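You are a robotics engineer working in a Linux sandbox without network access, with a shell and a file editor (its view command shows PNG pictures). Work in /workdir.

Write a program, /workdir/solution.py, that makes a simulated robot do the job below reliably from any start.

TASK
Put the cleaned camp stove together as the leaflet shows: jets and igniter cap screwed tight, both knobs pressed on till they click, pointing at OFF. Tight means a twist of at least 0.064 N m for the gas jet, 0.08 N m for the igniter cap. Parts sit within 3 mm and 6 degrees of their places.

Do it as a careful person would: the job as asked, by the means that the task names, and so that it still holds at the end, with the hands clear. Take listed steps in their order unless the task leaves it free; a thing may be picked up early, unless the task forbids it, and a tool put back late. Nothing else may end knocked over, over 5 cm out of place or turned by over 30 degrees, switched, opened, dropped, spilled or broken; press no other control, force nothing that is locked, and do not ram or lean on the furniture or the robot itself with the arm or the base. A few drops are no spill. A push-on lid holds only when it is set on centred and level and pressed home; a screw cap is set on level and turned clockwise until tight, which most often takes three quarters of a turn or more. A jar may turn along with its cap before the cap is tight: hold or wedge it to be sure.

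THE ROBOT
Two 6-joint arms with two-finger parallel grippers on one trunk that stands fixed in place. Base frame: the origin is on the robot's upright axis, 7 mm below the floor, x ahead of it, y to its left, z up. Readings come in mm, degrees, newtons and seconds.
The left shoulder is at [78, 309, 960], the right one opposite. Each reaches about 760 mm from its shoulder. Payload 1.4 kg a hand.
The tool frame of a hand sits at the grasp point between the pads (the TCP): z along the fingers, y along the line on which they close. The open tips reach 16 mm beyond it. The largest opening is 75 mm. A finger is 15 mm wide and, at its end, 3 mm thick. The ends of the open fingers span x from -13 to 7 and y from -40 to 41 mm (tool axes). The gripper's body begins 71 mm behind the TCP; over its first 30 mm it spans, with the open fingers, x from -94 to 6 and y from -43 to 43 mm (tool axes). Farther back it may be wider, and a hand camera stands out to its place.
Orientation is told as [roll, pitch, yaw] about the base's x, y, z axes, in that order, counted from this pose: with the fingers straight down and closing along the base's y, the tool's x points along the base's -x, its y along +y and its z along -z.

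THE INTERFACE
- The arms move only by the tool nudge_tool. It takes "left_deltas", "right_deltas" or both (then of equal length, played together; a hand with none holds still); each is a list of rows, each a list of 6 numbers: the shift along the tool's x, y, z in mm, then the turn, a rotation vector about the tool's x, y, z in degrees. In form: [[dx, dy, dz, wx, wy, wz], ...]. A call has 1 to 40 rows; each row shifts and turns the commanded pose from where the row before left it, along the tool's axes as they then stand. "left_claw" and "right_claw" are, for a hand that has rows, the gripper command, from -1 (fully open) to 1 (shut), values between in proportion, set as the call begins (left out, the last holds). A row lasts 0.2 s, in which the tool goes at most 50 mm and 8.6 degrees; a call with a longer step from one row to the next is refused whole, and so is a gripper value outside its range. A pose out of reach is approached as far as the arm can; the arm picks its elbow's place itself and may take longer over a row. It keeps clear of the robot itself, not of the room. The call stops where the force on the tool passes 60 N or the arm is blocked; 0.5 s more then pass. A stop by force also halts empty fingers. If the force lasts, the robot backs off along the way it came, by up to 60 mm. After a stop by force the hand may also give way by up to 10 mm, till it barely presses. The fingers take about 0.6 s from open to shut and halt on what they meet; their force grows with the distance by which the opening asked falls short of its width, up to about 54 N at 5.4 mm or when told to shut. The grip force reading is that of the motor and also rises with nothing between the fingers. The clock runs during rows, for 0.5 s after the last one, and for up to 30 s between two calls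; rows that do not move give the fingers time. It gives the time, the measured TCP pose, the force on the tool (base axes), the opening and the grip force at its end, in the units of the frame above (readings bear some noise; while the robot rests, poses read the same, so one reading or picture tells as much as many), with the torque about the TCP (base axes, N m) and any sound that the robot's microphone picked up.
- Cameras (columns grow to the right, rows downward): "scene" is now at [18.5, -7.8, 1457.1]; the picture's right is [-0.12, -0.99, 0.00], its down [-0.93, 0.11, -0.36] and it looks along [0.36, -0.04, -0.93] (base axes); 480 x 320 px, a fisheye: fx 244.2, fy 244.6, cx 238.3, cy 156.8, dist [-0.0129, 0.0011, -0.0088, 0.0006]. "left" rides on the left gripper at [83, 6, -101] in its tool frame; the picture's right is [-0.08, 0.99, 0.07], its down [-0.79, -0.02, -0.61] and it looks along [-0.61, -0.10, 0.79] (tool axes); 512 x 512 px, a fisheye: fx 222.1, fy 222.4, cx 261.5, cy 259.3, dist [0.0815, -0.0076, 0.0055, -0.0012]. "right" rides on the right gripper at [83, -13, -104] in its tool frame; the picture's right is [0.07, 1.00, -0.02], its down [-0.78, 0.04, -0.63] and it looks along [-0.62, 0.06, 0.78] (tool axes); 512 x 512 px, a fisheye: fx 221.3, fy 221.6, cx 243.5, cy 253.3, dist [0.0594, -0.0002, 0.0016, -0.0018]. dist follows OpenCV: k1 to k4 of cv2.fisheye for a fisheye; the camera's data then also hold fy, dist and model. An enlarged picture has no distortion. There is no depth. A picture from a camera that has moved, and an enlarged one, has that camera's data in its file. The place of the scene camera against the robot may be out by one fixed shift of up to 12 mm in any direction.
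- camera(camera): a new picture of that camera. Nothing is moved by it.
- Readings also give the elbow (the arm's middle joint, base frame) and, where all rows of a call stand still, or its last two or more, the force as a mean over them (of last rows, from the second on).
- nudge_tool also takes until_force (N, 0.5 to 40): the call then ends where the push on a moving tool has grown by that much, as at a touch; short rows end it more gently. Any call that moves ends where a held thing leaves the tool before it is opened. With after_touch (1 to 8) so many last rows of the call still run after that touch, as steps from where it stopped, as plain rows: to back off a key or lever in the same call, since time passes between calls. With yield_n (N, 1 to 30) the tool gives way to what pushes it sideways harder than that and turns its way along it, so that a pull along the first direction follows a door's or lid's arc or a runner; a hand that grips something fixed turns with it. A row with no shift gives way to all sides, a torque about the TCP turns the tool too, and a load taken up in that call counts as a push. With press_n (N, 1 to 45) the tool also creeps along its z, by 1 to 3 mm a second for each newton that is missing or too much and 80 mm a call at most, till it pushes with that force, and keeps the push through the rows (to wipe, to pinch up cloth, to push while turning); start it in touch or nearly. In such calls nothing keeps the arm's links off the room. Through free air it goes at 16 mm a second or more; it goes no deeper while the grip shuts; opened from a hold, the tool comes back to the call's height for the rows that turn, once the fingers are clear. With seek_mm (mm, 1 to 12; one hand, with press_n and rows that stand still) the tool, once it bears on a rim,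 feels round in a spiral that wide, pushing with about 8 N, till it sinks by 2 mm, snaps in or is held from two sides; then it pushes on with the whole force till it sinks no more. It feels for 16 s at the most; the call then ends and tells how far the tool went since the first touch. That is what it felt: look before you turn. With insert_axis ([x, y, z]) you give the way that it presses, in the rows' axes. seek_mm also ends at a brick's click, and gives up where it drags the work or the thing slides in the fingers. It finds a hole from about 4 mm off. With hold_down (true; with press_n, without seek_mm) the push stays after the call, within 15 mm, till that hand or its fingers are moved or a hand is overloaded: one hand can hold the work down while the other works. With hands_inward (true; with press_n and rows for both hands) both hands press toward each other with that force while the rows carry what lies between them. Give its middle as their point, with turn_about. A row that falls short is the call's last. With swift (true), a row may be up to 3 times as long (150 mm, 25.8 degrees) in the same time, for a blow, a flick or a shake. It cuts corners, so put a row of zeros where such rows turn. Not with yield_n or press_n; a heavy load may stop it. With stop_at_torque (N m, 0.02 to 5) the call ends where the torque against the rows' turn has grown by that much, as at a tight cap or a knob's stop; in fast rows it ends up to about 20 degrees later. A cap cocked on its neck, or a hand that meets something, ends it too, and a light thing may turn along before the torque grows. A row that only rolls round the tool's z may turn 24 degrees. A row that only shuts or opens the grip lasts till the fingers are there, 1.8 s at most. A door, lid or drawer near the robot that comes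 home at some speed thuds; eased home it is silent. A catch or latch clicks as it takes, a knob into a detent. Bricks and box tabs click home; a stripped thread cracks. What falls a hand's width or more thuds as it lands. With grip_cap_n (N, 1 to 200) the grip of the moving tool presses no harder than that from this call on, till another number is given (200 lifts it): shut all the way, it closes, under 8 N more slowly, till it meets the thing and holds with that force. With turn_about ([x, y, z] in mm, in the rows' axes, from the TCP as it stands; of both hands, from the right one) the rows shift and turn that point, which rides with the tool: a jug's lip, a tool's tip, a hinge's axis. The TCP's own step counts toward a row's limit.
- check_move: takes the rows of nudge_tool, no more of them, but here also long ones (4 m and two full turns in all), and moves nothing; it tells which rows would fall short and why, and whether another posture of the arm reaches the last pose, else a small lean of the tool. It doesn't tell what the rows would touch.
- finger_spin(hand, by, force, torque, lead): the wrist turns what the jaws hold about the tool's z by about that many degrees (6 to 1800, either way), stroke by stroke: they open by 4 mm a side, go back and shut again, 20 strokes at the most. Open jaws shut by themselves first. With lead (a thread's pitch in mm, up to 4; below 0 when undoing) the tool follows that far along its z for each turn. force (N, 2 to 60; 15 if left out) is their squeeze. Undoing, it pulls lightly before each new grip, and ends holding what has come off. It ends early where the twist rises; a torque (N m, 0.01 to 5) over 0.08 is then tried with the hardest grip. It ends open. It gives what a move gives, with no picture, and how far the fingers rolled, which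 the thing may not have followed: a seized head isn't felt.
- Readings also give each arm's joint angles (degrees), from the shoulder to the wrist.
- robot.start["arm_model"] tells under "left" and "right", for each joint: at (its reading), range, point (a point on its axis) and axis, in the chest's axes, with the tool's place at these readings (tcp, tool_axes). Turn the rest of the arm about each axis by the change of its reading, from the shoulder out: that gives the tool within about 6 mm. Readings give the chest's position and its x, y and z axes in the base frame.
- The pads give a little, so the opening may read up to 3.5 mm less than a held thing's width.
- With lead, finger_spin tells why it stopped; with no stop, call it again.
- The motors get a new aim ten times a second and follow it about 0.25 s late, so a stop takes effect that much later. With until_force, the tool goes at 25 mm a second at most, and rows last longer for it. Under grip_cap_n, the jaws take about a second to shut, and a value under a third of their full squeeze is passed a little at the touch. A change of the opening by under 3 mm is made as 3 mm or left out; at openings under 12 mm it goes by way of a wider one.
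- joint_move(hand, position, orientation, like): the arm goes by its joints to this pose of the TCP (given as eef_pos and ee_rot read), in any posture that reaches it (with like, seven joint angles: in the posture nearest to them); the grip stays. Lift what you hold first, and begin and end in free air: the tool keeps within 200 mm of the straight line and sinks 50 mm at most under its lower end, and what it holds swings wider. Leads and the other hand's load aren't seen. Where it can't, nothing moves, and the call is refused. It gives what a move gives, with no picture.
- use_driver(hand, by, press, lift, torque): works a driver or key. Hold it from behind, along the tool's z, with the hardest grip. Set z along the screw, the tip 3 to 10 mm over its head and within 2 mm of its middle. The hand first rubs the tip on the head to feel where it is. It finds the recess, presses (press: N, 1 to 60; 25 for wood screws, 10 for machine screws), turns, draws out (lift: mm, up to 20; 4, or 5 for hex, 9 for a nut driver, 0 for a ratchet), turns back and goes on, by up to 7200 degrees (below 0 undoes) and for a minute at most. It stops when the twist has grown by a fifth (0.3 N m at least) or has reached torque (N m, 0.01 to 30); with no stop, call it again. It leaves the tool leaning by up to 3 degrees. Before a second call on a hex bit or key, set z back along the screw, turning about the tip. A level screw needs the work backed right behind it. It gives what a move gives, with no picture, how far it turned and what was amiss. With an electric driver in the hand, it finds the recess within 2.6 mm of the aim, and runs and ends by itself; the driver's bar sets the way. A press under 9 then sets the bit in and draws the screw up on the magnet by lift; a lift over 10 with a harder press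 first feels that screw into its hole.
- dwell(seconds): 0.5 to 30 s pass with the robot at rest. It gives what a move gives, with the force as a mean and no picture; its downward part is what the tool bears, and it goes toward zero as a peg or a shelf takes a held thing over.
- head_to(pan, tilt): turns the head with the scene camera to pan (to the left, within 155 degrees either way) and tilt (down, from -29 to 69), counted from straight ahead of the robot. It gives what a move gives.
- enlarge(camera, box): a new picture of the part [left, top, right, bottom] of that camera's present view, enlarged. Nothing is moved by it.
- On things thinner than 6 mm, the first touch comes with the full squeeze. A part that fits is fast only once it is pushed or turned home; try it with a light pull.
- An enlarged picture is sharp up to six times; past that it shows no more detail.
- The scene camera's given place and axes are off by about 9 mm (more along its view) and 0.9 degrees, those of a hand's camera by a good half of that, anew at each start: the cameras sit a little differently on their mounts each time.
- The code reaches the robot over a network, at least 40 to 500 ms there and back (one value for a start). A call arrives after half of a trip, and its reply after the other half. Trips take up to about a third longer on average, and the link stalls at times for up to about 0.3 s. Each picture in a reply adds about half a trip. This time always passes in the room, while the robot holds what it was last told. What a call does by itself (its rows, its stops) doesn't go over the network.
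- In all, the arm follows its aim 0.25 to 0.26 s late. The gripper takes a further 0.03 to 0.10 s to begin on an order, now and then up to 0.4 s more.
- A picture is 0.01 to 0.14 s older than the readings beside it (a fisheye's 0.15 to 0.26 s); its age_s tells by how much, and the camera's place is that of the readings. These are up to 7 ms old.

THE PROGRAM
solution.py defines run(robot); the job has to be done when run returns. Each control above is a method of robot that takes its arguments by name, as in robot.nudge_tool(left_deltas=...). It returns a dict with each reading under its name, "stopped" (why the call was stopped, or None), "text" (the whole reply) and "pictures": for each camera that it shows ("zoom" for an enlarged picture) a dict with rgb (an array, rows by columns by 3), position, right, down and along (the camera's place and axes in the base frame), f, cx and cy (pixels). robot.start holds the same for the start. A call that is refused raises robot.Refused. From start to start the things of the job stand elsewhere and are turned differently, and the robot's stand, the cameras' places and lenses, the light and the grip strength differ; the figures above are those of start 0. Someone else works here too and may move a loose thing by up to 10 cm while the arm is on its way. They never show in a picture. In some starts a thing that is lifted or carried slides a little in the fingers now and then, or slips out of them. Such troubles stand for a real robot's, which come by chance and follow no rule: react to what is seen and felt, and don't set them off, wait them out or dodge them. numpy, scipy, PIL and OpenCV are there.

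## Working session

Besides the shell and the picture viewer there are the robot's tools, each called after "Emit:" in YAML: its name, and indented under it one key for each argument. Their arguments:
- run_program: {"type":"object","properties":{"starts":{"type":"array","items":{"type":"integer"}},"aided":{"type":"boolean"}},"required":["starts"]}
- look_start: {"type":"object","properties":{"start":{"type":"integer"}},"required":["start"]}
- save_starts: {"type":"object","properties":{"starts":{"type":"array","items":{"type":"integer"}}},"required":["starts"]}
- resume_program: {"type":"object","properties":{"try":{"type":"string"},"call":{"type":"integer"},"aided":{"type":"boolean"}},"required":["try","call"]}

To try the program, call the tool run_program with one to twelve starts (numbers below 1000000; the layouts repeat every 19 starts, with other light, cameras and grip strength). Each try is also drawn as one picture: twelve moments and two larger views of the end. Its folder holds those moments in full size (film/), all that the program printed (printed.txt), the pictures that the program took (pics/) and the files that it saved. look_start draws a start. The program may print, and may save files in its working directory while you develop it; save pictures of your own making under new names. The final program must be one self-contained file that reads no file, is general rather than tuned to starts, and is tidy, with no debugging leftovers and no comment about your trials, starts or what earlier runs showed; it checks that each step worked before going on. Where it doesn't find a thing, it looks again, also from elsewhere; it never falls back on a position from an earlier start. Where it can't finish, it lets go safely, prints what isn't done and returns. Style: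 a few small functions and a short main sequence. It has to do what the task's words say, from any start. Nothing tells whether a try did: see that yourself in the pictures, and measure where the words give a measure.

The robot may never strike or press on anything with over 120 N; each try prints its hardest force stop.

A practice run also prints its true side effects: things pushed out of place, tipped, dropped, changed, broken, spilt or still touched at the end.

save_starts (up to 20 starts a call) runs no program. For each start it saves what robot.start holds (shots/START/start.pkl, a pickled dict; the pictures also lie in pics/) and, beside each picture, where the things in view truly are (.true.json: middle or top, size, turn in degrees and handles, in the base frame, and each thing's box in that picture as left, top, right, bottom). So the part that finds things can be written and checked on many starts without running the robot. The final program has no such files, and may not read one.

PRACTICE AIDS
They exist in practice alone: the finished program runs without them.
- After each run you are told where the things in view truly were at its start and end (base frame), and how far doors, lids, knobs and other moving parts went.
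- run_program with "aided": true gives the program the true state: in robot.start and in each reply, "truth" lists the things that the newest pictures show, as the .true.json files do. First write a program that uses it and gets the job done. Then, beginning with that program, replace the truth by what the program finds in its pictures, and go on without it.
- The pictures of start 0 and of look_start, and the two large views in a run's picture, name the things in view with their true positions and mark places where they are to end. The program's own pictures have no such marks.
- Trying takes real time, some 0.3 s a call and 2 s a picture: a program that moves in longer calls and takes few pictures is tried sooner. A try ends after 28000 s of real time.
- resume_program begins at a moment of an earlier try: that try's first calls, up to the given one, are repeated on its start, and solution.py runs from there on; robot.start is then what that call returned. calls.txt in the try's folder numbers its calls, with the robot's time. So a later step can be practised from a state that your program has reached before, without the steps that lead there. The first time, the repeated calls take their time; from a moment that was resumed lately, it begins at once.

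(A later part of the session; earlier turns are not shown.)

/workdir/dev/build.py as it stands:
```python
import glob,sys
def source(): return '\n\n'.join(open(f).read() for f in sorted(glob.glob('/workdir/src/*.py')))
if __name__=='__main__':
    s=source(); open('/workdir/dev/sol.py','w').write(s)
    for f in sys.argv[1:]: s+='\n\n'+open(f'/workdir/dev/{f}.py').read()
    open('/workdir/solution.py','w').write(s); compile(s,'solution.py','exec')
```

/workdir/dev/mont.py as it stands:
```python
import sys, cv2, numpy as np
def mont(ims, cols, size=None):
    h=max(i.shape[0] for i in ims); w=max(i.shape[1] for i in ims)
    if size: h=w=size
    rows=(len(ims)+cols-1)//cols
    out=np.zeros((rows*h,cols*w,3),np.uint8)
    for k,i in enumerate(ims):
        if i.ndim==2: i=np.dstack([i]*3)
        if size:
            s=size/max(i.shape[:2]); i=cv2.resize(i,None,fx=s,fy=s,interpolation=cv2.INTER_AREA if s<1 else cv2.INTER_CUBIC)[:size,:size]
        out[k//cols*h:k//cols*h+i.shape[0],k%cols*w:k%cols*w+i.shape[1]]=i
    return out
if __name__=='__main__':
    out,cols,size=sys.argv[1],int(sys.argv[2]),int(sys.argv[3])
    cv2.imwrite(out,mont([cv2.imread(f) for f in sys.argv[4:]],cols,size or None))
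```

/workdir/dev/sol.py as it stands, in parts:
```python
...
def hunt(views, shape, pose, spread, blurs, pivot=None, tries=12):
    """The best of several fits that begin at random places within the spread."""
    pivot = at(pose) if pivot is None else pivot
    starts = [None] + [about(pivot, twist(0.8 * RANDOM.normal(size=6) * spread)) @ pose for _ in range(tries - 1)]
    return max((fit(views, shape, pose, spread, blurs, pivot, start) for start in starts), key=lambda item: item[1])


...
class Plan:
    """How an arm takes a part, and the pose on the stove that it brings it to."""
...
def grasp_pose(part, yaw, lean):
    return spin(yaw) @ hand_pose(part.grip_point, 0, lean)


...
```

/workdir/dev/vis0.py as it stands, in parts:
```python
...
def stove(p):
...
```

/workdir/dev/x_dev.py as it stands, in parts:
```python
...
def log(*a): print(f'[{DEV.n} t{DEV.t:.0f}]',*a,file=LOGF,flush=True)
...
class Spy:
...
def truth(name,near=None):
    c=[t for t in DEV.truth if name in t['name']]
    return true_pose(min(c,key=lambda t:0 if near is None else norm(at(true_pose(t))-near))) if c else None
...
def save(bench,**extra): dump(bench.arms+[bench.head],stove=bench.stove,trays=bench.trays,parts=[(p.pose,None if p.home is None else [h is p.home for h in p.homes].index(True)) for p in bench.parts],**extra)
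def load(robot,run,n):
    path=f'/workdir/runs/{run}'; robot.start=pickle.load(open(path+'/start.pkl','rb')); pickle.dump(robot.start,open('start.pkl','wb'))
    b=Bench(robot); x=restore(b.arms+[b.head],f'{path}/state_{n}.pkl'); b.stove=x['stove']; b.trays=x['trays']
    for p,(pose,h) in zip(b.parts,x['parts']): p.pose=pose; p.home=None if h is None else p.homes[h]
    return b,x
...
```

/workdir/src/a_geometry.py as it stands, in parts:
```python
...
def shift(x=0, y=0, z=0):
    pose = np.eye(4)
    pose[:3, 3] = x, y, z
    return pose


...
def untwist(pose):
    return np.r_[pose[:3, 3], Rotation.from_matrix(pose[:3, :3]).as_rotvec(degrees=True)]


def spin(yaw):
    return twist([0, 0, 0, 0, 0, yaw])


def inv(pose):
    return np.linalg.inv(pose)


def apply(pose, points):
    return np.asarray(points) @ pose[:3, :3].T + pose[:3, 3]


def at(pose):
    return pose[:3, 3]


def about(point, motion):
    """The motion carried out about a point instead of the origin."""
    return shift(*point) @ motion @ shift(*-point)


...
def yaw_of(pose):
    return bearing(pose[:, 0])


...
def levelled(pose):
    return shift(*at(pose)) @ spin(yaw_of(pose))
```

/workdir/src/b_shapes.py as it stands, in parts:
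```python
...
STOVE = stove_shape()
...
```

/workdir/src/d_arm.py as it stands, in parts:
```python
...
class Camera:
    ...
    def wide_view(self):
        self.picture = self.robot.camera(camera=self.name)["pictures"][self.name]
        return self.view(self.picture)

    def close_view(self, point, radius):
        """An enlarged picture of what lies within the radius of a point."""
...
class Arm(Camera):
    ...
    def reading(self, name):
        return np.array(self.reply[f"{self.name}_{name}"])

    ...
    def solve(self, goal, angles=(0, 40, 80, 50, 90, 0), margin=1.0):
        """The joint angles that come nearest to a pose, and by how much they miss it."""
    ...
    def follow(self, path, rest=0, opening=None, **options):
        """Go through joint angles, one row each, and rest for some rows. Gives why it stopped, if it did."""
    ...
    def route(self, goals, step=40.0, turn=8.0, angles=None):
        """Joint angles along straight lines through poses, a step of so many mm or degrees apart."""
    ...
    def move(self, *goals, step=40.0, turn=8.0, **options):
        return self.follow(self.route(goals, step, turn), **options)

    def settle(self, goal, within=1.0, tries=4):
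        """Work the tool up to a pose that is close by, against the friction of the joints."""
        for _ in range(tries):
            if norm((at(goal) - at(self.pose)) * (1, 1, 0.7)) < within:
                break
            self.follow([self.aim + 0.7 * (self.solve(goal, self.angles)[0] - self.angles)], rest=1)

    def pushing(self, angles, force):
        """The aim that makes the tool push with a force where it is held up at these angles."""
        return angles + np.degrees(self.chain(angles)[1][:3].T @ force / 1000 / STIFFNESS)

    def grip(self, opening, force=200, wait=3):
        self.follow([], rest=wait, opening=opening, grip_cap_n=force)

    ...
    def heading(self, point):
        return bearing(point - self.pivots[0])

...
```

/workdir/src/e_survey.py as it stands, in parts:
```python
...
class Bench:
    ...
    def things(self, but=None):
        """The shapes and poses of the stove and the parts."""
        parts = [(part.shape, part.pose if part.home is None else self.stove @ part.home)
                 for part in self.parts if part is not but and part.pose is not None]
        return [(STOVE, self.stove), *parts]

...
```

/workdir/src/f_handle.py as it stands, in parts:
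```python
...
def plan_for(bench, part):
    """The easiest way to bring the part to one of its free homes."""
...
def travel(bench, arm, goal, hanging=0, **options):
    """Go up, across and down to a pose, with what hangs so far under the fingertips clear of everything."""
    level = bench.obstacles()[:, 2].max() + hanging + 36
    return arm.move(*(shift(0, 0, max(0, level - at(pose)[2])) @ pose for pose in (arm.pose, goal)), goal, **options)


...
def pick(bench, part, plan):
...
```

```bash
cd /workdir; for s in 11 7 3; do grep -v 'fit#' runs/016_start$s/log.txt | cut -c1-220; done
```

```text
[8 t6] scene 0.7375288733716131 [ 5.83  6.4  10.38 -0.   -0.    0.36]
[12 t6] spot igniter cap 1.63 [ 2.2  0.3 -0.3  0.   0. ]
[12 t6] spot pan support 1.61 [ 2.1 -0.7 -0.3  0.3  0. ]
[12 t6] spot pan support 1.6 [ 2.4 -0.6 -0.3 -0.2  0. ]
[12 t6] spot flame ring 1.67 [ 1.3 -0.4 -0.4  0.   0. ]
[12 t6] spot flame ring 1.66 [ 1.9  0.1 -0.4  0.   0. ]
[12 t6] spot burner cap 1.67 [ 2.  -0.4 -0.3  0.   0. ]
[12 t6] spot burner cap 1.69 [ 2.2  0.5 -0.3  0.   0. ]
[12 t6] spot burner head 1.3 [ 3.2 -0.5 -0.5  0.1  0. ]
[12 t6] spot burner head 1.43 [ 3.1  0.7 -0.4  0.5  0. ]
[12 t6] spot gas knob 1.65 [ 2.3 -0.5 -0.3 -7.4  0. ]
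[12 t6] spot gas knob 1.6 [ 2.4 -0.1 -0.3  4.1  0. ]
[12 t6] spot gas jet 1.72 [ 27.4 437.7  -0.3   0.    0. ]
[12 t6] spot gas jet 1.71 [ 2.3 -0.2 -0.3  0.   0. ]
[27 t50] left [ 0.54 -0.46  0.89  2.39  2.04  1.03] [-2.03 -2.19 -3.23  0.36  0.19  0.2 ] [13.32 -0.68  0.95  0.51 -0.06 -0.01]
[42 t79] right [-0.55  0.32  0.67 -0.45 -2.16 -2.01] [ 4.5  -2.02  1.37 -0.17  0.24  0.05] [ 1.76 -0.21  4.77 -0.64 -0.43 -0.01]
[42 t79] STATE 42
[42 t79] PLAN gas jet 6.3 [523.21 223.31 770.66  -0.   -10.   -83.73] [524.48 102.34 820.17   0.   -10.   -35.  ] 3.2
[44 t86] seen gas jet 0.59 [1.6 0.9 0.2 0.  0. ]
[44 t86] PLAN burner head 10.9 [523.23 296.62 769.61   0.     0.   -32.52] [525.75 101.73 815.     0.     0.    95.  ] 1.5
[46 t92] seen burner head 0.69 [2.6 5.1 0.7 0.5 0.1]
[46 t92] PLAN flame ring 1.8 [429.29 292.92 770.6    0.   -10.     7.89] [524.34 102.1  830.67   0.   -10.   -25.  ] 1.7
[48 t98] seen flame ring 0.7 [ 1.1  2.8 -0.8  0.   0.1]
[48 t98] PLAN burner cap 3.0 [410.82 408.96 767.65   0.   -10.    76.28] [524.34 102.1  843.67   0.   -10.   -25.  ] 1.8
[50 t104] seen burner cap 0.7 [-0.8  3.5  2.6  0.   0.1]
[50 t104] PLAN pan support 2.1 [587.86 348.6  801.96   0.   -15.    -0.19] [473.44  96.85 847.27   0.   -15.     5.  ] 0.4
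[52 t109] seen pan support 0.71 [ 3.6  2.1  3.  -0.4  0.5]
[52 t109] PLAN igniter cap 3.1 [485.57 408.18 770.23   0.    -5.     6.3 ] [426.87  10.96 815.55  -0.    -5.   -45.  ] 1.8
[54 t115] seen igniter cap 0.58 [0.7 4.1 2.1 0.  0. ]
[54 t115] PLAN gas knob 2.1 [452.47 228.22 767.72   0.     0.    77.07] [420.48  92.22 813.     0.     0.     5.  ] 2.7
[56 t122] seen gas knob 0.68 [-0.7  0.3  1.1 -0.2  0.1]
[58 t128] PLAN gas jet 4.2 [ 494.79 -216.59  771.13    0.    -20.      6.08] [537.22 -63.94 820.63  -0.   -20.    35.  ] 3.4
[60 t135] seen gas jet 0.69 [-0.7  0.9  0.6  0.   0. ]
[60 t135] PLAN burner head 5.4 [ 529.3  -306.24  770.97    0.    -20.     33.07] [536.6  -61.64 816.43   0.   -20.    -5.  ] 1.8
[62 t140] seen burner head 0.68 [ 2.4  2.3 -0.5 -0.4  0.1]
[62 t140] PLAN flame ring 2.6 [ 423.81 -277.64  771.07    0.    -20.      3.87] [536.71 -62.85 831.13   0.   -20.    15.  ] 1.9
[64 t146] seen flame ring 0.68 [ 0.3  0.9 -1.   0.   0.1]
[64 t146] PLAN burner cap 2.4 [ 469.51 -355.12  768.14    0.    -20.     -3.89] [536.92 -63.42 844.13  -0.   -20.    25.  ] 2.0
[66 t152] seen burner cap 0.71 [-0.3 -0.8  1.2  0.   0.1]
[66 t152] PLAN pan support 2.6 [ 607.6  -273.03  802.14    0.    -25.     15.27] [485.85 -66.69 847.46   0.   -25.     5.  ] 0.4
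[68 t156] seen pan support 0.73 [ 1.4  1.3 -0.1  0.7  0.3]
[68 t156] PLAN gas knob 2.7 [ 442.42 -196.8   767.7     0.      0.    -74.4 ] [434.75 -71.06 813.     0.     0.    25.  ] 2.8
[70 t164] seen gas knob 0.65 [-1.1  2.   0.6  0.4  0.1]
[8 t5] scene 0.6970622080410799 [-12.05   0.98  15.16   0.     0.     0.31]
[12 t5] spot igniter cap 1.67 [ 1.3  0.8 -0.3  0.   0. ]
[12 t5] spot pan support 1.69 [ 2.7  0.6 -0.4 -0.2  0. ]
[12 t5] spot pan support 1.62 [ 2.2  0.7 -0.5  0.4  0. ]
[12 t5] spot flame ring 1.68 [ 3.4 -0.6 -0.4  0.   0. ]
[12 t5] spot flame ring 1.63 [ 1.7  0.1 -0.3  0.   0. ]
[12 t5] spot burner cap 1.69 [ 3.  -0.5 -0.3  0.   0. ]
[12 t5] spot burner cap 1.75 [ 2.1  1.1 -0.3  0.   0. ]
[12 t5] spot burner head 1.34 [ 3.3 -0.8 -0.4 -0.4  0. ]
[12 t5] spot burner head 1.3 [ 2.2  0.6 -0.4  0.5  0. ]
[12 t5] spot gas knob 1.63 [ 2.6  0.6 -0.3 -0.8  0. ]
[12 t5] spot gas knob 1.42 [ 2.6 -0.1 -0.2 -7.6  0. ]
[12 t5] spot gas jet 1.69 [-39.3 448.4  -0.3   0.    0. ]
[12 t5] spot gas jet 1.23 [-5.6  1.  -0.3  0.   0. ]
[27 t39] left [-0.24 -0.28  1.02 -1.96  0.46  0.64] [-1.18 -4.95  3.01 -0.53  0.55  0.67] [-2.74 -2.31  4.38  0.15 -0.13  0.  ]
[42 t64] right [ 0.33  0.31  0.9  -0.36  0.53  1.94] [ 4.69 -0.47  7.7  -0.01 -0.1  -0.27] [ 5.47 -2.29  6.93 -0.21 -0.09  0.01]
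[42 t64] STATE 42
[42 t64] PLAN gas jet 4.9 [479.17 355.17 770.99  -0.   -15.     5.22] [556.25 205.65 820.47   0.   -15.    -5.  ] 3.3
[44 t70] seen gas jet 0.62 [-0.3  0.1  1.5  0.   0. ]
[44 t70] PLAN burner head 8.4 [477.53 427.39 770.88   0.   -15.    84.55] [557.71 207.73 816.27  -0.   -15.   -65.  ] 2.1
[46 t76] seen burner head 0.61 [-1.4  3.7 -0.4  0.8  0. ]
[46 t76] PLAN flame ring 2.0 [420.29 391.45 770.92  -0.   -15.    15.27] [556.33 206.09 830.97   0.   -15.   -15.  ] 1.8
[48 t82] seen flame ring 0.7 [ 0.3 -0.4 -1.   0.   0.1]
[48 t82] PLAN burner cap 1.9 [386.78 481.   767.97   0.   -15.    25.22] [556.33 206.09 843.97   0.   -15.   -15.  ] 1.9
[50 t86] seen burner cap 0.73 [-1.2  0.8  0.7  0.   0. ]
[50 t86] PLAN pan support 1.9 [549.59 403.38 801.77   0.   -15.   -10.61] [506.44 200.85 847.27   0.   -15.     5.  ] 0.7
[52 t90] seen pan support 0.73 [2.  0.7 1.  0.  0.2]
[52 t90] PLAN igniter cap 3.7 [466.13 516.16 770.24  -0.    -5.    75.22] [459.74 114.78 815.55   0.    -5.   -25.  ] 1.8
[54 t97] seen igniter cap 0.53 [-1.3  2.7  1.2  0.   0. ]
[54 t97] PLAN gas knob 1.2 [394.83 330.42 767.72   0.     0.   -29.77] [453.48 196.22 813.     0.     0.     5.  ] 2.8
[56 t104] seen gas knob 0.7 [-1.3  0.7  0.7 -0.9  0.1]
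[58 t108] PLAN gas jet 6.2 [509.21 -93.34 770.79   0.   -35.    11.97] [567.89  38.43 820.32   0.   -35.    35.  ] 4.0
[60 t116] seen gas jet 0.68 [-0.5  0.4  0.5  0.   0.1]
[60 t116] PLAN burner head inf [ 555.38 -205.43  769.56    0.      0.    162.58] [573.1   41.76 815.     0.     0.   -85.  ] 1.9
[60 t116] PLAN flame ring 4.4 [ 467.66 -183.34  770.4    -0.    -40.     22.36] [566.05  40.17 830.46  -0.   -40.    15.  ] 2.1
[62 t123] seen flame ring 0.66 [ 2.3 -0.5 -0.7  0.   0.1]
[62 t123] PLAN burner cap 5.8 [ 444.02 -271.59  767.83   -0.    -35.    -38.  ] [567.89  38.43 843.82   0.   -35.    35.  ] 2.1
[64 t129] seen burner cap 0.63 [-0.3 -1.7  1.1  0.   0.2]
[64 t129] PLAN pan support 3.5 [ 607.41 -179.95  801.72   -0.    -35.     10.83] [516.96  37.15 847.12   0.   -35.     5.  ] 0.5
[66 t133] seen pan support 0.71 [ 1.7  2.  -1.  -0.1  0.3]
[66 t133] PLAN gas knob 5.2 [ 435.75 -115.84  769.02    0.    -15.     43.44] [465.18  33.89 814.27   0.   -15.   -25.  ] 3.3
[68 t139] seen gas knob 0.71 [-0.4 -0.8  0.8 -0.2  0.1]
[8 t5] scene 0.7050129697885564 [10.91 -1.7  11.71 -0.   -0.   -0.71]
[12 t5] spot igniter cap 1.64 [ 1.6 -0.8 -0.3  0.   0. ]
[12 t5] spot pan support 1.65 [ 2.6 -1.2 -0.3  0.2  0. ]
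[12 t5] spot pan support 1.63 [ 1.2 -1.  -0.4  0.5  0. ]
[12 t5] spot flame ring 1.68 [ 2.2 -1.9 -0.4  0.   0. ]
[12 t5] spot flame ring 1.61 [ 1.7 -0.6 -0.4  0.   0. ]
[12 t5] spot burner cap 1.67 [ 2.  -2.1 -0.3  0.   0. ]
[12 t5] spot burner cap 1.56 [ 1.4 -0.  -0.3  0.   0. ]
[12 t5] spot burner head 1.35 [ 2.7 -2.5 -0.4  0.6  0. ]
[12 t5] spot burner head 1.39 [ 1.7 -1.2 -0.4  0.6  0. ]
[12 t5] spot gas knob 1.58 [ 1.6 -0.2 -0.3 -4.3  0. ]
[12 t5] spot gas knob 1.57 [ 2.1 -1.6 -0.3 -0.5  0. ]
[12 t5] spot gas jet 1.7 [  2.2 471.1  -0.3   0.    0. ]
[12 t5] spot gas jet 1.7 [ 2.5 -1.3 -0.3  0.   0. ]
[27 t44] left [-0.68  0.07  0.44  1.45 -0.84 -1.41] [ 1.13 -3.49  2.59 -0.52  0.25  0.27] [ 5.84 -2.9   0.95  0.2  -0.16  0.01]
[42 t70] right [ 0.11 -0.12  0.76  0.77 -1.03 -2.97] [ 0.44 -4.44 -3.95  0.34 -0.01 -0.22] [ 8.21 -2.8   4.88 -0.15  0.34  0.  ]
[42 t70] STATE 42
[42 t70] PLAN gas jet 6.2 [515.14 221.18 775.83   0.   -35.    17.54] [599.1   68.26 825.32   0.   -35.   -13.  ] 4.3
[44 t78] seen gas jet 0.65 [-1.7  0.7 -0.3  0.   0. ]
[44 t78] PLAN burner head inf [555.29 260.84 774.58   0.     0.    75.6 ] [605.25  66.54 820.     0.     0.   -93.  ] 1.7
[44 t78] PLAN flame ring 3.8 [452.92 348.88 775.99  -0.   -30.    27.64] [600.31  68.94 836.06  -0.   -30.   -23.  ] 2.0
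[46 t85] seen flame ring 0.6 [-1.2  2.2 -2.   0.   0.1]
[46 t85] PLAN burner cap 3.8 [437.11 286.14 773.02  -0.   -30.   -12.26] [600.31  68.94 849.06   0.   -30.   -23.  ] 2.5
[48 t90] seen burner cap 0.58 [-3.  -0.3 -0.2  0.   0.1]
[48 t90] PLAN pan support 3.0 [623.03 298.3  806.95   0.   -30.    -5.51] [549.96  69.74 852.36  -0.   -30.    -3.  ] 0.5
[50 t94] seen pan support 0.71 [-0.2  4.3 -0.4  0.8  0.4]
[50 t94] PLAN igniter cap 4.3 [545.18 355.78 776.13   0.   -20.     7.53] [492.2   -7.6  821.43   0.   -20.   -33.  ] 2.1
[52 t100] seen igniter cap 0.63 [-1.9  2.7 -0.5  0.   0. ]
[52 t100] PLAN gas knob 2.0 [438.03 215.07 773.7    0.   -10.   -11.27] [497.83  72.2  818.97  -0.   -10.     7.  ] 3.2
[54 t106] seen gas knob 0.72 [-3.7  1.3 -1.1  0.3  0.1]
[56 t111] PLAN gas jet 4.8 [ 517.07 -249.82  776.13    0.    -25.      7.32] [592.73 -98.95 825.66   0.   -25.    27.  ] 3.6
[58 t118] seen gas jet 0.71 [ 0.1  0.9 -0.1  0.   0. ]
[58 t118] PLAN burner head 6.0 [ 501.87 -335.28  775.91    0.    -30.     15.6 ] [591.44 -95.72 821.36   0.   -30.   -13.  ] 1.8
[60 t123] seen burner head 0.64 [ 3.1  1.4 -1.5 -0.4  0.1]
[60 t123] PLAN flame ring 3.9 [ 428.64 -299.5   776.08   -0.    -25.     36.02] [592.28 -97.47 836.16  -0.   -25.     7.  ] 2.1
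[62 t128] seen flame ring 0.64 [ 0.5  1.8 -1.6  0.   0.1]
[62 t128] PLAN burner cap 3.2 [ 415.65 -386.08  773.15    0.    -25.    -12.74] [592.44 -98.23 849.16   0.   -25.    17.  ] 2.0
[64 t134] seen burner cap 0.67 [-0.2 -2.2  0.3  0.   0.1]
[64 t134] PLAN pan support 2.7 [ 595.8  -306.62  807.19   -0.    -25.    -17.75] [542.33 -94.09 852.46   0.   -25.    -3.  ] 0.4
[66 t138] seen pan support 0.72 [ 2.6  0.5 -1.   0.4  0.3]
[66 t138] PLAN gas knob 3.3 [ 430.5  -233.54  773.67   -0.    -10.     -2.47] [489.41 -92.11 818.97   0.   -10.    27.  ] 3.0
[68 t144] seen gas knob 0.74 [-1.7  0.2  0.3  0.8  0.1]
```

```bash
cd /workdir && python3 dev/mont.py /tmp/m.png 5 340 $(ls runs/016_start11/dbg/*.jpg | tail -13) $(ls runs/016_start7/pics/*zoom.png | sed -n 6p) $(ls runs/016_start7/dbg/*.jpg | tail -5 | head -1)
```

```text
(no output)
```

View /tmp/m.png

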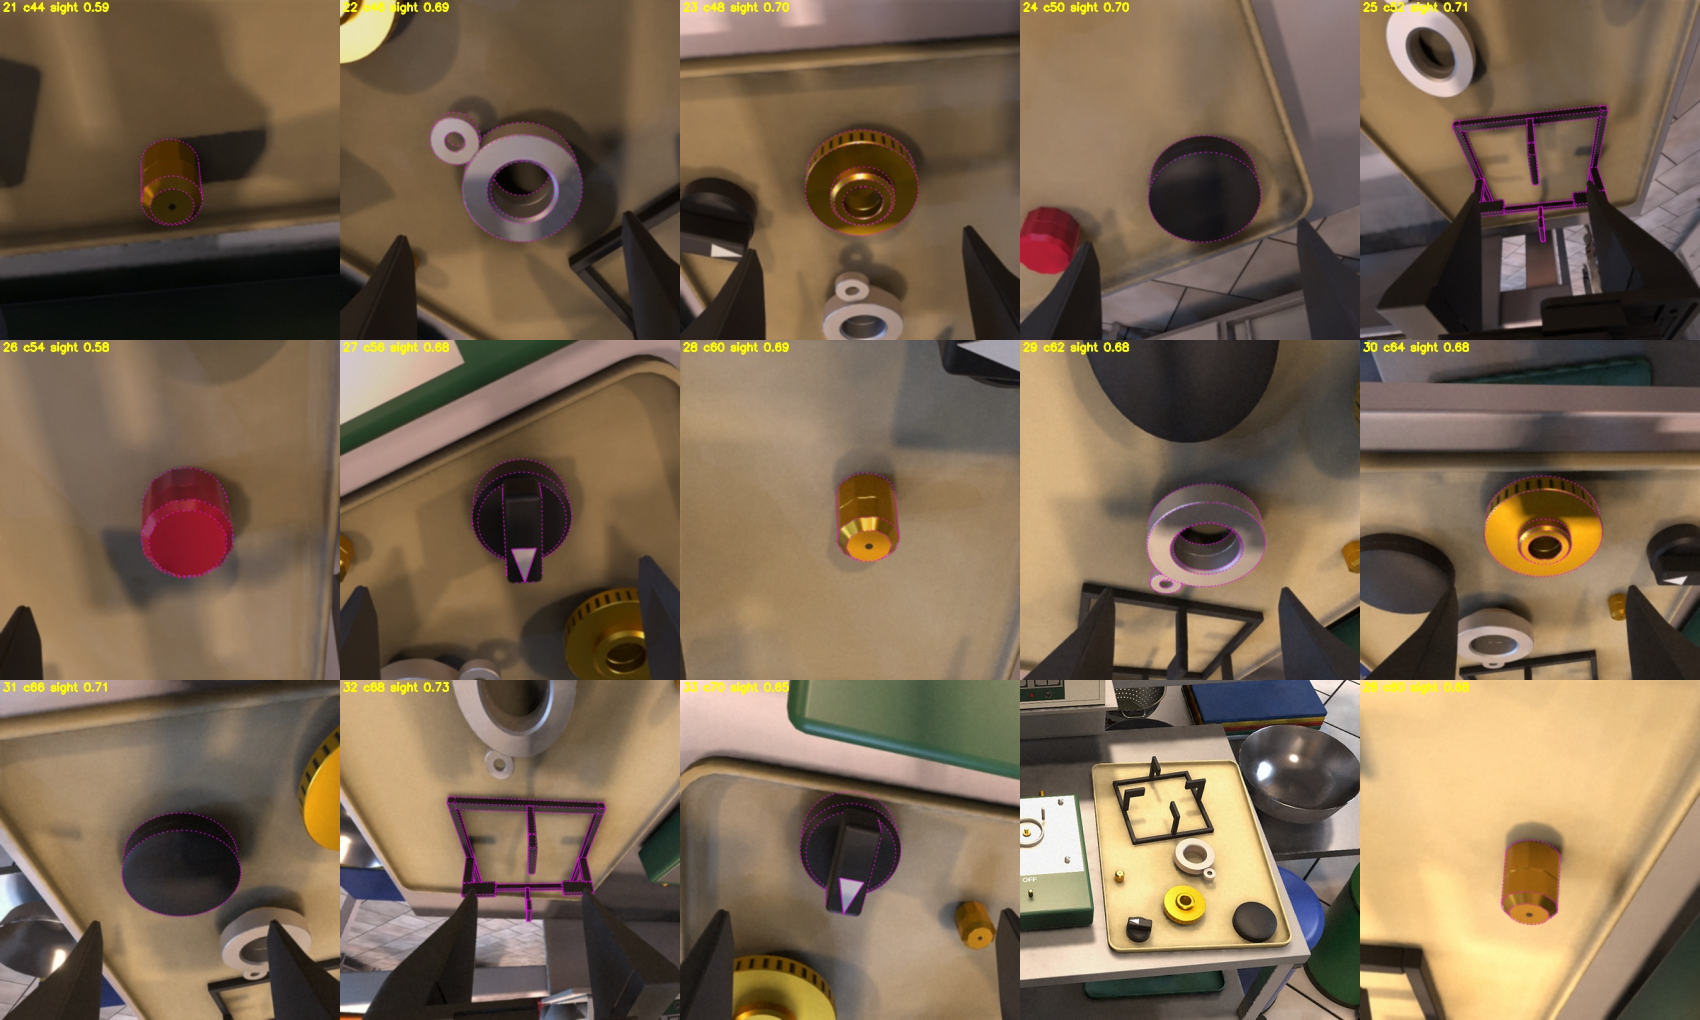

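```bash
cd /workdir && cat >> src/f_handle.py <<'E'


def inspect(bench, arm, part, pose, spread=(2, 2, 2, 1, 1, 3)):
    """Find the stove and a part over it in the same pictures. Gives the part's pose and the share found."""
    middle = apply(pose, (0, 0, part.height / 4))
    views = [arm.wide_view(), arm.close_view(middle, 1.3 * part.radius + 24)]
    for view in views:
        view.blockers += [*bench.things(but=part)[1:], (part.shape, pose)]
    bench.stove, score = hunt(views, STOVE, levelled(bench.stove), (4, 4, 4, 0.4, 0.4, 0.8), (4, 2, 1, 0.5, 0.25),
                              middle, tries=2)
    views[1].blockers[1:] = bench.things(but=part)
    return hunt(views[1:], part.shape, pose, spread, (2, 1, 0.5, 0.25), middle, tries=4)
E
cat > dev/x_b.py <<'E'
def rel(b,p,plan,pose):
    T=truth(p.kind,at(pose)); S=truth('camp stove')
    g=untwist(inv(b.stove@plan.home)@pose@inv(plan.seat)@plan.home)
    return f'gap {g.round(1)} true {untwist(inv(S@plan.home)@T).round(1) if T is not None and S is not None else None}'
def ft(a): return f"F {a.reading('force')} M {a.reading('moment')} lag {(a.sent-a.read).round(2)} open {a.opening} ff {a.reading('finger_force')}"
def hover(b,p,plan,held):
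    a=plan.arm
    travel(b,a,b.stove@shift(0,0,p.entry+9)@plan.seat@inv(held),p.grip_height,rest=1)
    for h in(4,3):
        pose,sc=inspect(b,a,p,a.pose@held); held=inv(a.pose)@pose; log('hover',round(sc,2),rel(b,p,plan,pose),'held',untwist(plan.grasp@held))
        goal=b.stove@shift(0,0,p.entry+h)@plan.seat@inv(held)
        if h==4: a.move(goal)
        for i in range(4):
            log('  settle',at(goal)-at(a.pose)); a.settle(goal,.8,1)
    return held
def run(robot):
    robot=Spy(robot); b,x=load(robot,'016_start11',42)
    p=b.parts[1]; plan=plan_for(b,p); a=plan.arm
    held=pick(b,p,plan)
    held=hover(b,p,plan,held)
    save(b,held=held,plan=(plan.grasp,plan.seat))
    q=a.solve(b.stove@shift(0,0,3)@plan.seat@inv(held),a.aim)[0]
    for F in(0,2,4,7):
        a.follow(np.linspace(a.aim,a.pushing(q,np.array([0,0,-F])),4)[1:],rest=2)
        pose,sc=inspect(b,a,p,a.pose@held); log('push',F,round(sc,2),rel(b,p,plan,pose),ft(a))
    held=inv(a.pose)@pose; axis=at(pose); T0=a.pose
    for k in range(1,5):
        path=a.route([about(axis,spin(-20*k+d))@T0 for d in(15,10,5,0)],angles=a.angles)
        a.follow([a.pushing(q,np.array([0,0,-4])) for q in path],rest=2)
        pose,sc=inspect(b,a,p,a.pose@held); log('turn',k,round(sc,2),rel(b,p,plan,pose),ft(a))
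    save(b,held=held,plan=(plan.grasp,plan.seat))
E
python3 dev/build.py x_dev x_b
```

```text
(no output)
```

Emit:
resume_program:
  try: "016_start11"
  call: 42
  aided: true

```text
start 11: the program ran to its end; ended at 141 s after 47 calls; force stops 0; side effects: stove jet large is still touched; picture: runs/017_start11/film.png
truly, at the start (base frame, mm): camp stove middle [513.0, 18.0, 781.0], turned -85.0 degrees; small burner head middle [515.0, 295.0, 759.0], turned 147.0 degrees; small flame ring middle [429.0, 293.0, 759.0], turned -103.0 degrees; small burner cap middle [409.0, 410.0, 756.0], turned 125.0 degrees; pan support middle [638.0, 349.0, 775.0], turned 90.0 degrees; large burner head middle [534.0, -304.0, 759.0], turned -47.0 degrees; large flame ring middle [426.0, -277.0, 759.0], turned 55.0 degrees; large burner cap middle [471.0, -355.0, 756.0], turned 176.0 degrees; pan support middle [658.0, -258.0, 775.0], turned 105.0 degrees; gas knob middle [450.0, 228.0, 762.0], turned -17.0 degrees; gas jet middle [496.0, -216.0, 756.0], turned 102.0 degrees; gas knob middle [440.0, -196.0, 762.0], turned -177.0 degrees; igniter cap middle [484.0, 408.0, 758.0], turned 4.0 degrees; beige parts tray middle [551.0, 334.0, 750.0], turned -84.0 degrees; beige parts tray middle [568.0, -287.0, 750.0], turned -84.0 degrees
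truly, at the end (base frame, mm): camp stove middle [513.0, 18.0, 781.0], turned -85.0 degrees; small burner head middle [515.0, 295.0, 759.0], turned 147.0 degrees; small flame ring middle [429.0, 293.0, 759.0], turned -103.0 degrees; small burner cap middle [409.0, 410.0, 756.0], turned 125.0 degrees; pan support middle [638.0, 349.0, 775.0], turned 90.0 degrees; large burner head middle [534.0, -304.0, 759.0], turned -47.0 degrees; large flame ring middle [426.0, -277.0, 759.0], turned 55.0 degrees; large burner cap middle [471.0, -355.0, 756.0], turned 176.0 degrees; pan support middle [658.0, -258.0, 775.0], turned 105.0 degrees; gas knob middle [450.0, 228.0, 762.0], turned -17.0 degrees; gas jet middle [539.0, -62.0, 808.0], turned 58.0 degrees; gas knob middle [440.0, -196.0, 762.0], turned -177.0 degrees; igniter cap middle [484.0, 408.0, 758.0], turned 4.0 degrees; beige parts tray middle [568.0, -287.0, 750.0], turned -84.0 degrees; camp stove leaflet middle [781.0, 49.0, 1030.0], turned -84.0 degrees; beige parts tray middle [551.0, 334.0, 750.0], turned -84.0 degrees
```

```bash
cd /workdir; cat > dev/L <<'E'
#!/bin/bash
# log of newest run (or given)
d=${1:+runs/$1}; d=${d:-$(ls -d runs/* | tail -1)}; grep -v 'fit#' $d/log.txt | cut -c1-260; cat $d/printed.txt | tail -8
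E
chmod +x dev/L; dev/L
```

```text
[44 t86] seen gas jet 0.69 [-0.6  0.8  0.9  0.   0. ]
[46 t89] seen gas jet 0.7 [-1.1  1.   0.9  0.   0.1] to go [ -0.78  -0.56 -15.43]
[48 t91] seen gas jet 0.73 [-1.   1.4  0.8  0.   0.1] to go [-0.12 -0.26 -0.31]
[49 t94] gripped 12.9 29.3
[51 t96] held 0.73 [0.5 1.9 0.3 0.  0.4] vs plan [ 1.58  0.42  1.24 -0.22 -0.3   0.24]
[54 t98] hover 0.71 gap [-0.7  1.1 14.8  0.3  0.1 -0. ] true [  -0.    -1.1   15.8   -0.    -0.  -144. ] held [ 1.86  0.41  1.01 -0.28 -0.43  0.23]
[55 t101]   settle [ 0.18 -0.36  1.02]
[56 t102]   settle [1.89 1.52 2.16]
[57 t104]   settle [-1.43 -1.26  0.54]
[58 t105]   settle [ 0.06  1.28 -1.3 ]
[61 t106] hover 0.71 gap [-0.8 -1.1  7.6 -0.   0.3  0.4] true [  -0.2   -3.1    7.8   -0.    -0.  -143. ] held [ 1.82  0.43  1.09 -0.24 -0.52  0.31]
[61 t106]   settle [ 1.07 -0.53  2.38]
[62 t109]   settle [ 0.4   0.49 -1.61]
[63 t110]   settle [-1.74 -0.82 -2.8 ]
[64 t112]   settle [-1.41 -0.48 -0.91]
[65 t113] STATE 65
[68 t115] push 0 0.7 gap [-0.7  0.9  4.4  1.   0.5  0.2] true [  -0.    -1.1    4.8   -0.    -0.  -143. ] F [ 0.4 -0.2  1.5] M [-0.02  0.03 -0.02] lag [ 0.18  1.06 -0.43  0.34  0.22  0.16] open 12.9 ff 29.0
[71 t118] push 2 0.7 gap [-0.6  0.7  2.5  0.3  0.3  0.2] true [  -0.    -1.1    2.8   -0.    -0.  -142. ] F [-2.9 -2.3  1.7] M [-0.03  0.04  0.  ] lag [ 0.13  1.58 -0.09  1.11  0.09  0.14] open 12.9 ff 29.7
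[74 t122] push 4 0.71 gap [-0.5  0.7  2.6  0.3  0.3  0.2] true [  -0.    -1.1    2.8   -0.    -0.  -141. ] F [0.5 0.3 5.2] M [0.02 0.03 0.03] lag [0.1  2.16 0.56 1.03 0.07 0.12] open 12.9 ff 29.2
[77 t125] push 7 0.69 gap [-0.7  0.9  2.4  0.3  0.3  0.2] true [  -0.    -1.1    2.8   -0.    -0.  -140. ] F [1.9 0.4 9.6] M [ 0.08 -0.02  0.02] lag [0.09 3.38 0.75 1.51 0.13 0.08] open 12.9 ff 29.1
[80 t129] turn 1 0.71 gap [ -0.4   1.1   2.3   0.3   0.5 -19.6] true [  -0.    -1.1    2.8   -0.    -0.  -159. ] F [-3.9 -2.3  4.7] M [ 0.09 -0.01  0.  ] lag [0.28 2.04 0.99 0.27 0.27 0.38] open 12.9 ff 29.2
[83 t133] turn 2 0.7 gap [ -0.    0.9   2.6   0.4   0.5 -39.6] true [  -0.    -1.1    2.8   -0.    -0.  -178. ] F [-1.3 -0.7  4.5] M [ 0.   -0.02  0.05] lag [0.27 2.4  0.2  0.92 0.07 0.57] open 12.9 ff 28.8
[86 t136] turn 3 0.69 gap [  0.3   1.    2.4   0.4   0.5 -59.6] true [ -0.   -1.1   2.8   0.    0.  162. ] F [ 0.5 -0.5  6.4] M [0.07 0.05 0.02] lag [ 0.27  2.48  0.04  0.93 -0.07  0.51] open 12.9 ff 29.0
[89 t140] turn 4 0.72 gap [  0.6   0.8   2.3   0.6   0.3 -79.6] true [ -0.   -1.1   2.8   0.    0.  143. ] F [-1.6 -0.7  4.2] M [-0.06  0.01  0.03] lag [ 0.19  2.41  0.11  0.72 -0.35  0.48] open 12.9 ff 28.6
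[89 t140] STATE 89
```

```bash
cd /workdir && ls runs/017_start11/dbg | tr '\n' ' '; python3 dev/mont.py /tmp/m.png 4 420 runs/017_start11/dbg/{0003_0,0004_0,0005_0,0005_1,0006_0,0012_0,0023_1,0024_0}.jpg; tail -3 runs/017_start11/calls.txt | cut -c1-200
```

```text
0001_0.jpg 0002_0.jpg 0003_0.jpg 0004_0.jpg 0005_0.jpg 0005_1.jpg 0006_0.jpg 0007_0.jpg 0007_1.jpg 0008_0.jpg 0009_0.jpg 0009_1.jpg 0010_0.jpg 0011_0.jpg 0011_1.jpg 0012_0.jpg 0013_0.jpg 0013_1.jpg 0014_0.jpg 0015_0.jpg 0015_1.jpg 0016_0.jpg 0017_0.jpg 0017_1.jpg 0018_0.jpg 0019_0.jpg 0019_1.jpg 0020_0.jpg 0021_0.jpg 0021_1.jpg 0022_0.jpg 0023_0.jpg 0023_1.jpg 0024_0.jpg 87 140.0 s nudge_tool
88 140.3 s camera
89 140.8 s enlarge
```

View /tmp/m.png

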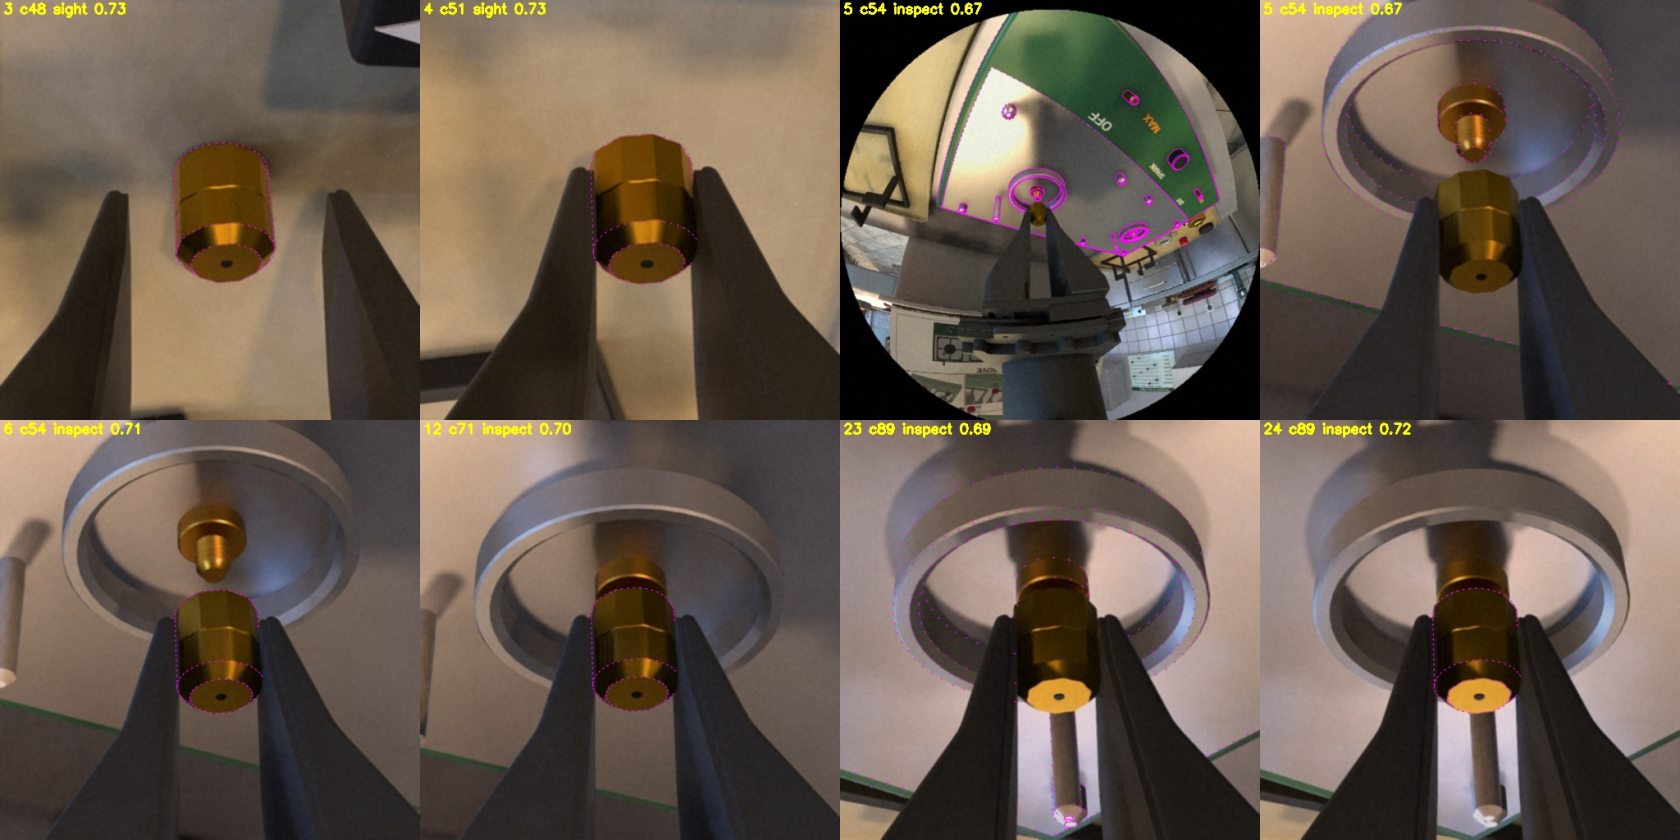

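```bash
cd /workdir && python3 - <<'E'
s=open('dev/x_b.py').read()
open('dev/x_dev.py','a').write(s[:s.index('def hover')])
E
cat > dev/x_c.py <<'E'
def run(robot):
    robot=Spy(robot); b,x=load(robot,'017_start11',89)
    p=b.parts[1]; a=b.arms[1]; plan=Plan(0,a,x['plan'][0],p.homes[1],x['plan'][1])
    S=b.stove; h=a.heading(at(S@plan.home))-yaw_of(S); z=2.3
    for k in range(12):
        arc=[S@shift(0,0,z+1)@plan.home@grasp_pose(p,h+y,20) for y in np.arange(55,-46,-7.)]
        a.follow([a.angles],rest=1,opening=21)
        a.move(*arc[::-1],turn=8.4)
        a.grip(0,12,wait=4); log('grip',ft(a))
        path=a.route(arc[1:],turn=8.4)
        r=a.follow([a.pushing(q,np.array([0,0,-2])) for q in path],rest=2,stop_at_torque=.1)
        pose,sc=inspect(b,a,p,b.stove@shift(0,0,z)@plan.seat); z=at(inv(b.stove@plan.home)@pose)[2]; log('turn',k,r,round(sc,2),rel(b,p,plan,pose),ft(a))
        save(b,held=x['held'],plan=x['plan'])
    a.follow([a.angles],rest=1,opening=21); a.move(shift(0,0,50)@a.pose)
E
python3 dev/build.py x_dev x_c
```

```text
(no output)
```

Emit:
resume_program:
  try: "017_start11"
  call: 89
  aided: true

```text
start 11: the program ran to its end; ended at 319 s after 74 calls; force stops 0; side effects: none; picture: runs/018_start11/film.png
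truly, at the start (base frame, mm): camp stove middle [513.0, 18.0, 781.0], turned -85.0 degrees; small burner head middle [515.0, 295.0, 759.0], turned 147.0 degrees; small flame ring middle [429.0, 293.0, 759.0], turned -103.0 degrees; small burner cap middle [409.0, 410.0, 756.0], turned 125.0 degrees; pan support middle [638.0, 349.0, 775.0], turned 90.0 degrees; large burner head middle [534.0, -304.0, 759.0], turned -47.0 degrees; large flame ring middle [426.0, -277.0, 759.0], turned 55.0 degrees; large burner cap middle [471.0, -355.0, 756.0], turned 176.0 degrees; pan support middle [658.0, -258.0, 775.0], turned 105.0 degrees; gas knob middle [450.0, 228.0, 762.0], turned -17.0 degrees; gas jet middle [496.0, -216.0, 756.0], turned 102.0 degrees; gas knob middle [440.0, -196.0, 762.0], turned -177.0 degrees; igniter cap middle [484.0, 408.0, 758.0], turned 4.0 degrees; beige parts tray middle [551.0, 334.0, 750.0], turned -84.0 degrees; beige parts tray middle [568.0, -287.0, 750.0], turned -84.0 degrees
truly, at the end (base frame, mm): camp stove middle [513.0, 18.0, 781.0], turned -85.0 degrees; small burner head middle [515.0, 295.0, 759.0], turned 147.0 degrees; small flame ring middle [429.0, 293.0, 759.0], turned -103.0 degrees; small burner cap middle [409.0, 410.0, 756.0], turned 125.0 degrees; pan support middle [638.0, 349.0, 775.0], turned 90.0 degrees; large burner head middle [534.0, -304.0, 759.0], turned -47.0 degrees; large flame ring middle [426.0, -277.0, 759.0], turned 55.0 degrees; large burner cap middle [471.0, -355.0, 756.0], turned 176.0 degrees; pan support middle [658.0, -258.0, 775.0], turned 105.0 degrees; gas knob middle [450.0, 228.0, 762.0], turned -17.0 degrees; gas jet middle [539.0, -62.0, 805.0], turned 143.0 degrees; gas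 knob middle [440.0, -196.0, 762.0], turned -177.0 degrees; igniter cap middle [484.0, 408.0, 758.0], turned 4.0 degrees; beige parts tray middle [568.0, -287.0, 750.0], turned -84.0 degrees; camp stove leaflet middle [781.0, 49.0, 1030.0], turned -84.0 degrees; beige parts tray middle [551.0, 334.0, 750.0], turned -84.0 degrees
```

```bash
cd /workdir; dev/L
```

```text
[92 t149] grip F [-0.4 -0.2  0. ] M [-0.03 -0.05 -0.01] lag [-0.15 -0.16  1.09 -0.08 -0.32  0.03] open 12.9 ff 12.4
[95 t154] turn 0 None 0.72 gap [ 0.3  0.7  2.2 -0.1 -0.3 -0. ] true [-0.  -1.1  2.8  0.   0.  46. ] F [-2.6 -3.2  1.1] M [0.08 0.   0.02] lag [ 0.41  1.39 -0.41  1.47 -0.12  0.59] open 12.9 ff 12.6
[95 t154] STATE 95
[98 t163] grip F [-0.8  0.3 -0.2] M [ 0.01 -0.04 -0.03] lag [-0.19  0.42 -0.94  1.68 -0.55 -0.28] open 13.2 ff 14.3
[101 t169] turn 1 None 0.7 gap [ 0.1  0.6  2.1  0.2 -0.   0. ] true [ -0.   -1.1   2.8   0.    0.  -50. ] F [-3.2 -3.6  0.4] M [ 0.09 -0.08  0.  ] lag [ 0.4   0.82 -0.14  1.46 -0.06  0.53] open 13.2 ff 13.1
[101 t169] STATE 101
[104 t178] grip F [-1.  -0.6  0.3] M [-0.01  0.01 -0.01] lag [-0.18  0.04  0.84 -0.09 -0.65 -0.07] open 13.2 ff 13.7
[107 t183] turn 2 None 0.72 gap [0.1 0.6 1.8 0.1 0.1 0. ] true [  -0.    -1.1    1.8   -0.    -0.  -145. ] F [-5.5 -4.   1.7] M [ 0.09 -0.03  0.06] lag [ 0.3   1.29 -0.11  0.96 -0.14  0.46] open 13.2 ff 13.3
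[107 t183] STATE 107
[110 t192] grip F [-5.1 -2.4 -0.3] M [-0.02 -0.02 -0.05] lag [-0.15  0.64 -0.18  0.7  -0.54 -0.23] open 13.4 ff 13.4
[113 t197] turn 3 None 0.73 gap [ 0.1  0.4  1.7  0.1 -0.2 -0.1] true [ -0.   -1.1   1.8   0.    0.  121. ] F [-2.9 -2.3  0.9] M [ 0.11 -0.02  0.02] lag [ 0.32  1.38 -0.04  1.   -0.36  0.21] open 13.4 ff 13.1
[113 t197] STATE 113
[116 t206] grip F [4.4 2.4 1.4] M [-0.05  0.    0.03] lag [-0.23  0.52 -0.13  0.88 -0.5  -0.15] open 13.4 ff 13.2
[119 t212] turn 4 None 0.7 gap [-0.1  0.5  1.3  0.2  0.3  0.3] true [-0.  -1.1  1.8  0.   0.  23. ] F [-3.6 -3.4  0.9] M [ 0.07 -0.03  0.02] lag [ 0.34  1.2   0.1   1.07 -0.46  0.37] open 13.4 ff 12.9
[119 t212] STATE 119
[122 t221] grip F [1.6 0.2 2.8] M [ 0.02 -0.01  0.  ] lag [-0.29  0.61 -0.26  0.92 -0.63 -0.39] open 13.2 ff 13.3
[125 t226] turn 5 None 0.74 gap [-0.2 -0.   1.4  0.   0.2  0.1] true [ -0.   -1.1   0.8   0.    0.  -75. ] F [-3.5 -3.1  0.3] M [-0.04 -0.02  0.06] lag [ 0.44  1.63 -0.73  1.76 -0.06  0.53] open 13.2 ff 13.8
[125 t226] STATE 125
[128 t236] grip F [3.  0.9 1.7] M [-0.08 -0.03  0.03] lag [-0.33 -0.1   1.02  0.04 -0.66 -0.26] open 13.2 ff 12.1
[131 t240] turn 6 None 0.74 gap [ 0.1  0.2  0.9  0.  -0.3 -0.1] true [  -0.    -1.1    0.8   -0.    -0.  -173. ] F [-1.2  0.5  1.8] M [0.04 0.02 0.  ] lag [ 0.33  1.39 -0.41  1.58 -0.47  0.48] open 13.2 ff 12.4
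[131 t240] STATE 131
[134 t250] grip F [-4.  -1.5 -0.2] M [ 0.01 -0.03 -0.03] lag [-0.34  0.15  0.75  0.15 -0.72 -0.29] open 12.9 ff 12.9
[137 t254] turn 7 None 0.71 gap [-0.1 -0.   0.9  0.2 -0.1  0. ] true [-0.  -1.1  0.8  0.   0.  90. ] F [-2.8 -3.2  1.1] M [ 0.04 -0.06 -0.03] lag [ 0.37  1.1   0.41  0.84 -0.39  0.4 ] open 12.9 ff 13.1
[137 t254] STATE 137
[140 t263] grip F [-2.5 -1.3 -0.5] M [-0.01 -0.11  0.01] lag [-0.29  0.11  0.69  0.21 -0.69 -0.14] open 13.2 ff 13.4
[143 t269] turn 8 None 0.69 gap [-0.   0.6  0.2  0.3  0.2  0.1] true [-0.  -1.1  0.8  0.   0.  -6. ] F [-3.8 -3.6  0.5] M [ 0.06 -0.07  0.03] lag [ 0.39  1.17  0.11  1.06 -0.32  0.23] open 13.2 ff 13.9
[143 t269] STATE 143
[146 t278] grip F [-5.6 -1.5 -0.7] M [-0.05 -0.12 -0.03] lag [-0.3  -0.1   1.03  0.02 -0.65 -0.23] open 13.4 ff 13.6
[149 t283] turn 9 None 0.69 gap [ 0.3  0.7 -0.2  0.2 -0.2 -0.1] true [  -0.    -1.1   -0.2   -0.    -0.  -102. ] F [-2.8 -2.7  1. ] M [-0.08 -0.06  0.04] lag [ 0.39  1.43 -0.4   1.51 -0.24  0.43] open 13.4 ff 14.6
[149 t283] STATE 149
[152 t292] grip F [-1.3 -0.6  0.1] M [-0.05 -0.01 -0.03] lag [-0.3  -0.16  0.69  0.42 -0.51 -0.23] open 13.4 ff 13.8
[155 t299] turn 10 None 0.7 gap [ 0.   0.6 -0.1  0.3  0.3  0.1] true [  -0.    -1.1   -0.2   -0.    -0.  -132. ] F [-3.2 -2.   1.3] M [0.02 0.03 0.04] lag [ 0.21  1.39 -0.74  1.09  0.21  0.47] open 13.2 ff 12.6
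[155 t299] STATE 155
[158 t308] grip F [-3.3 -2.2  0.6] M [-0.03 -0.05 -0.01] lag [-0.22 -0.04  0.61  0.34 -0.5  -0.15] open 13.2 ff 13.3
[161 t315] turn 11 None 0.69 gap [ 0.1  0.6 -0.1  0.4  0.1  0.1] true [  -0.    -1.1   -0.2   -0.    -0.  -132. ] F [-4.2 -2.9  1.5] M [ 0.04 -0.03  0.04] lag [ 0.21  0.85  0.44  0.38 -0.11  0.38] open 13.2 ff 13.1
[161 t315] STATE 161
```

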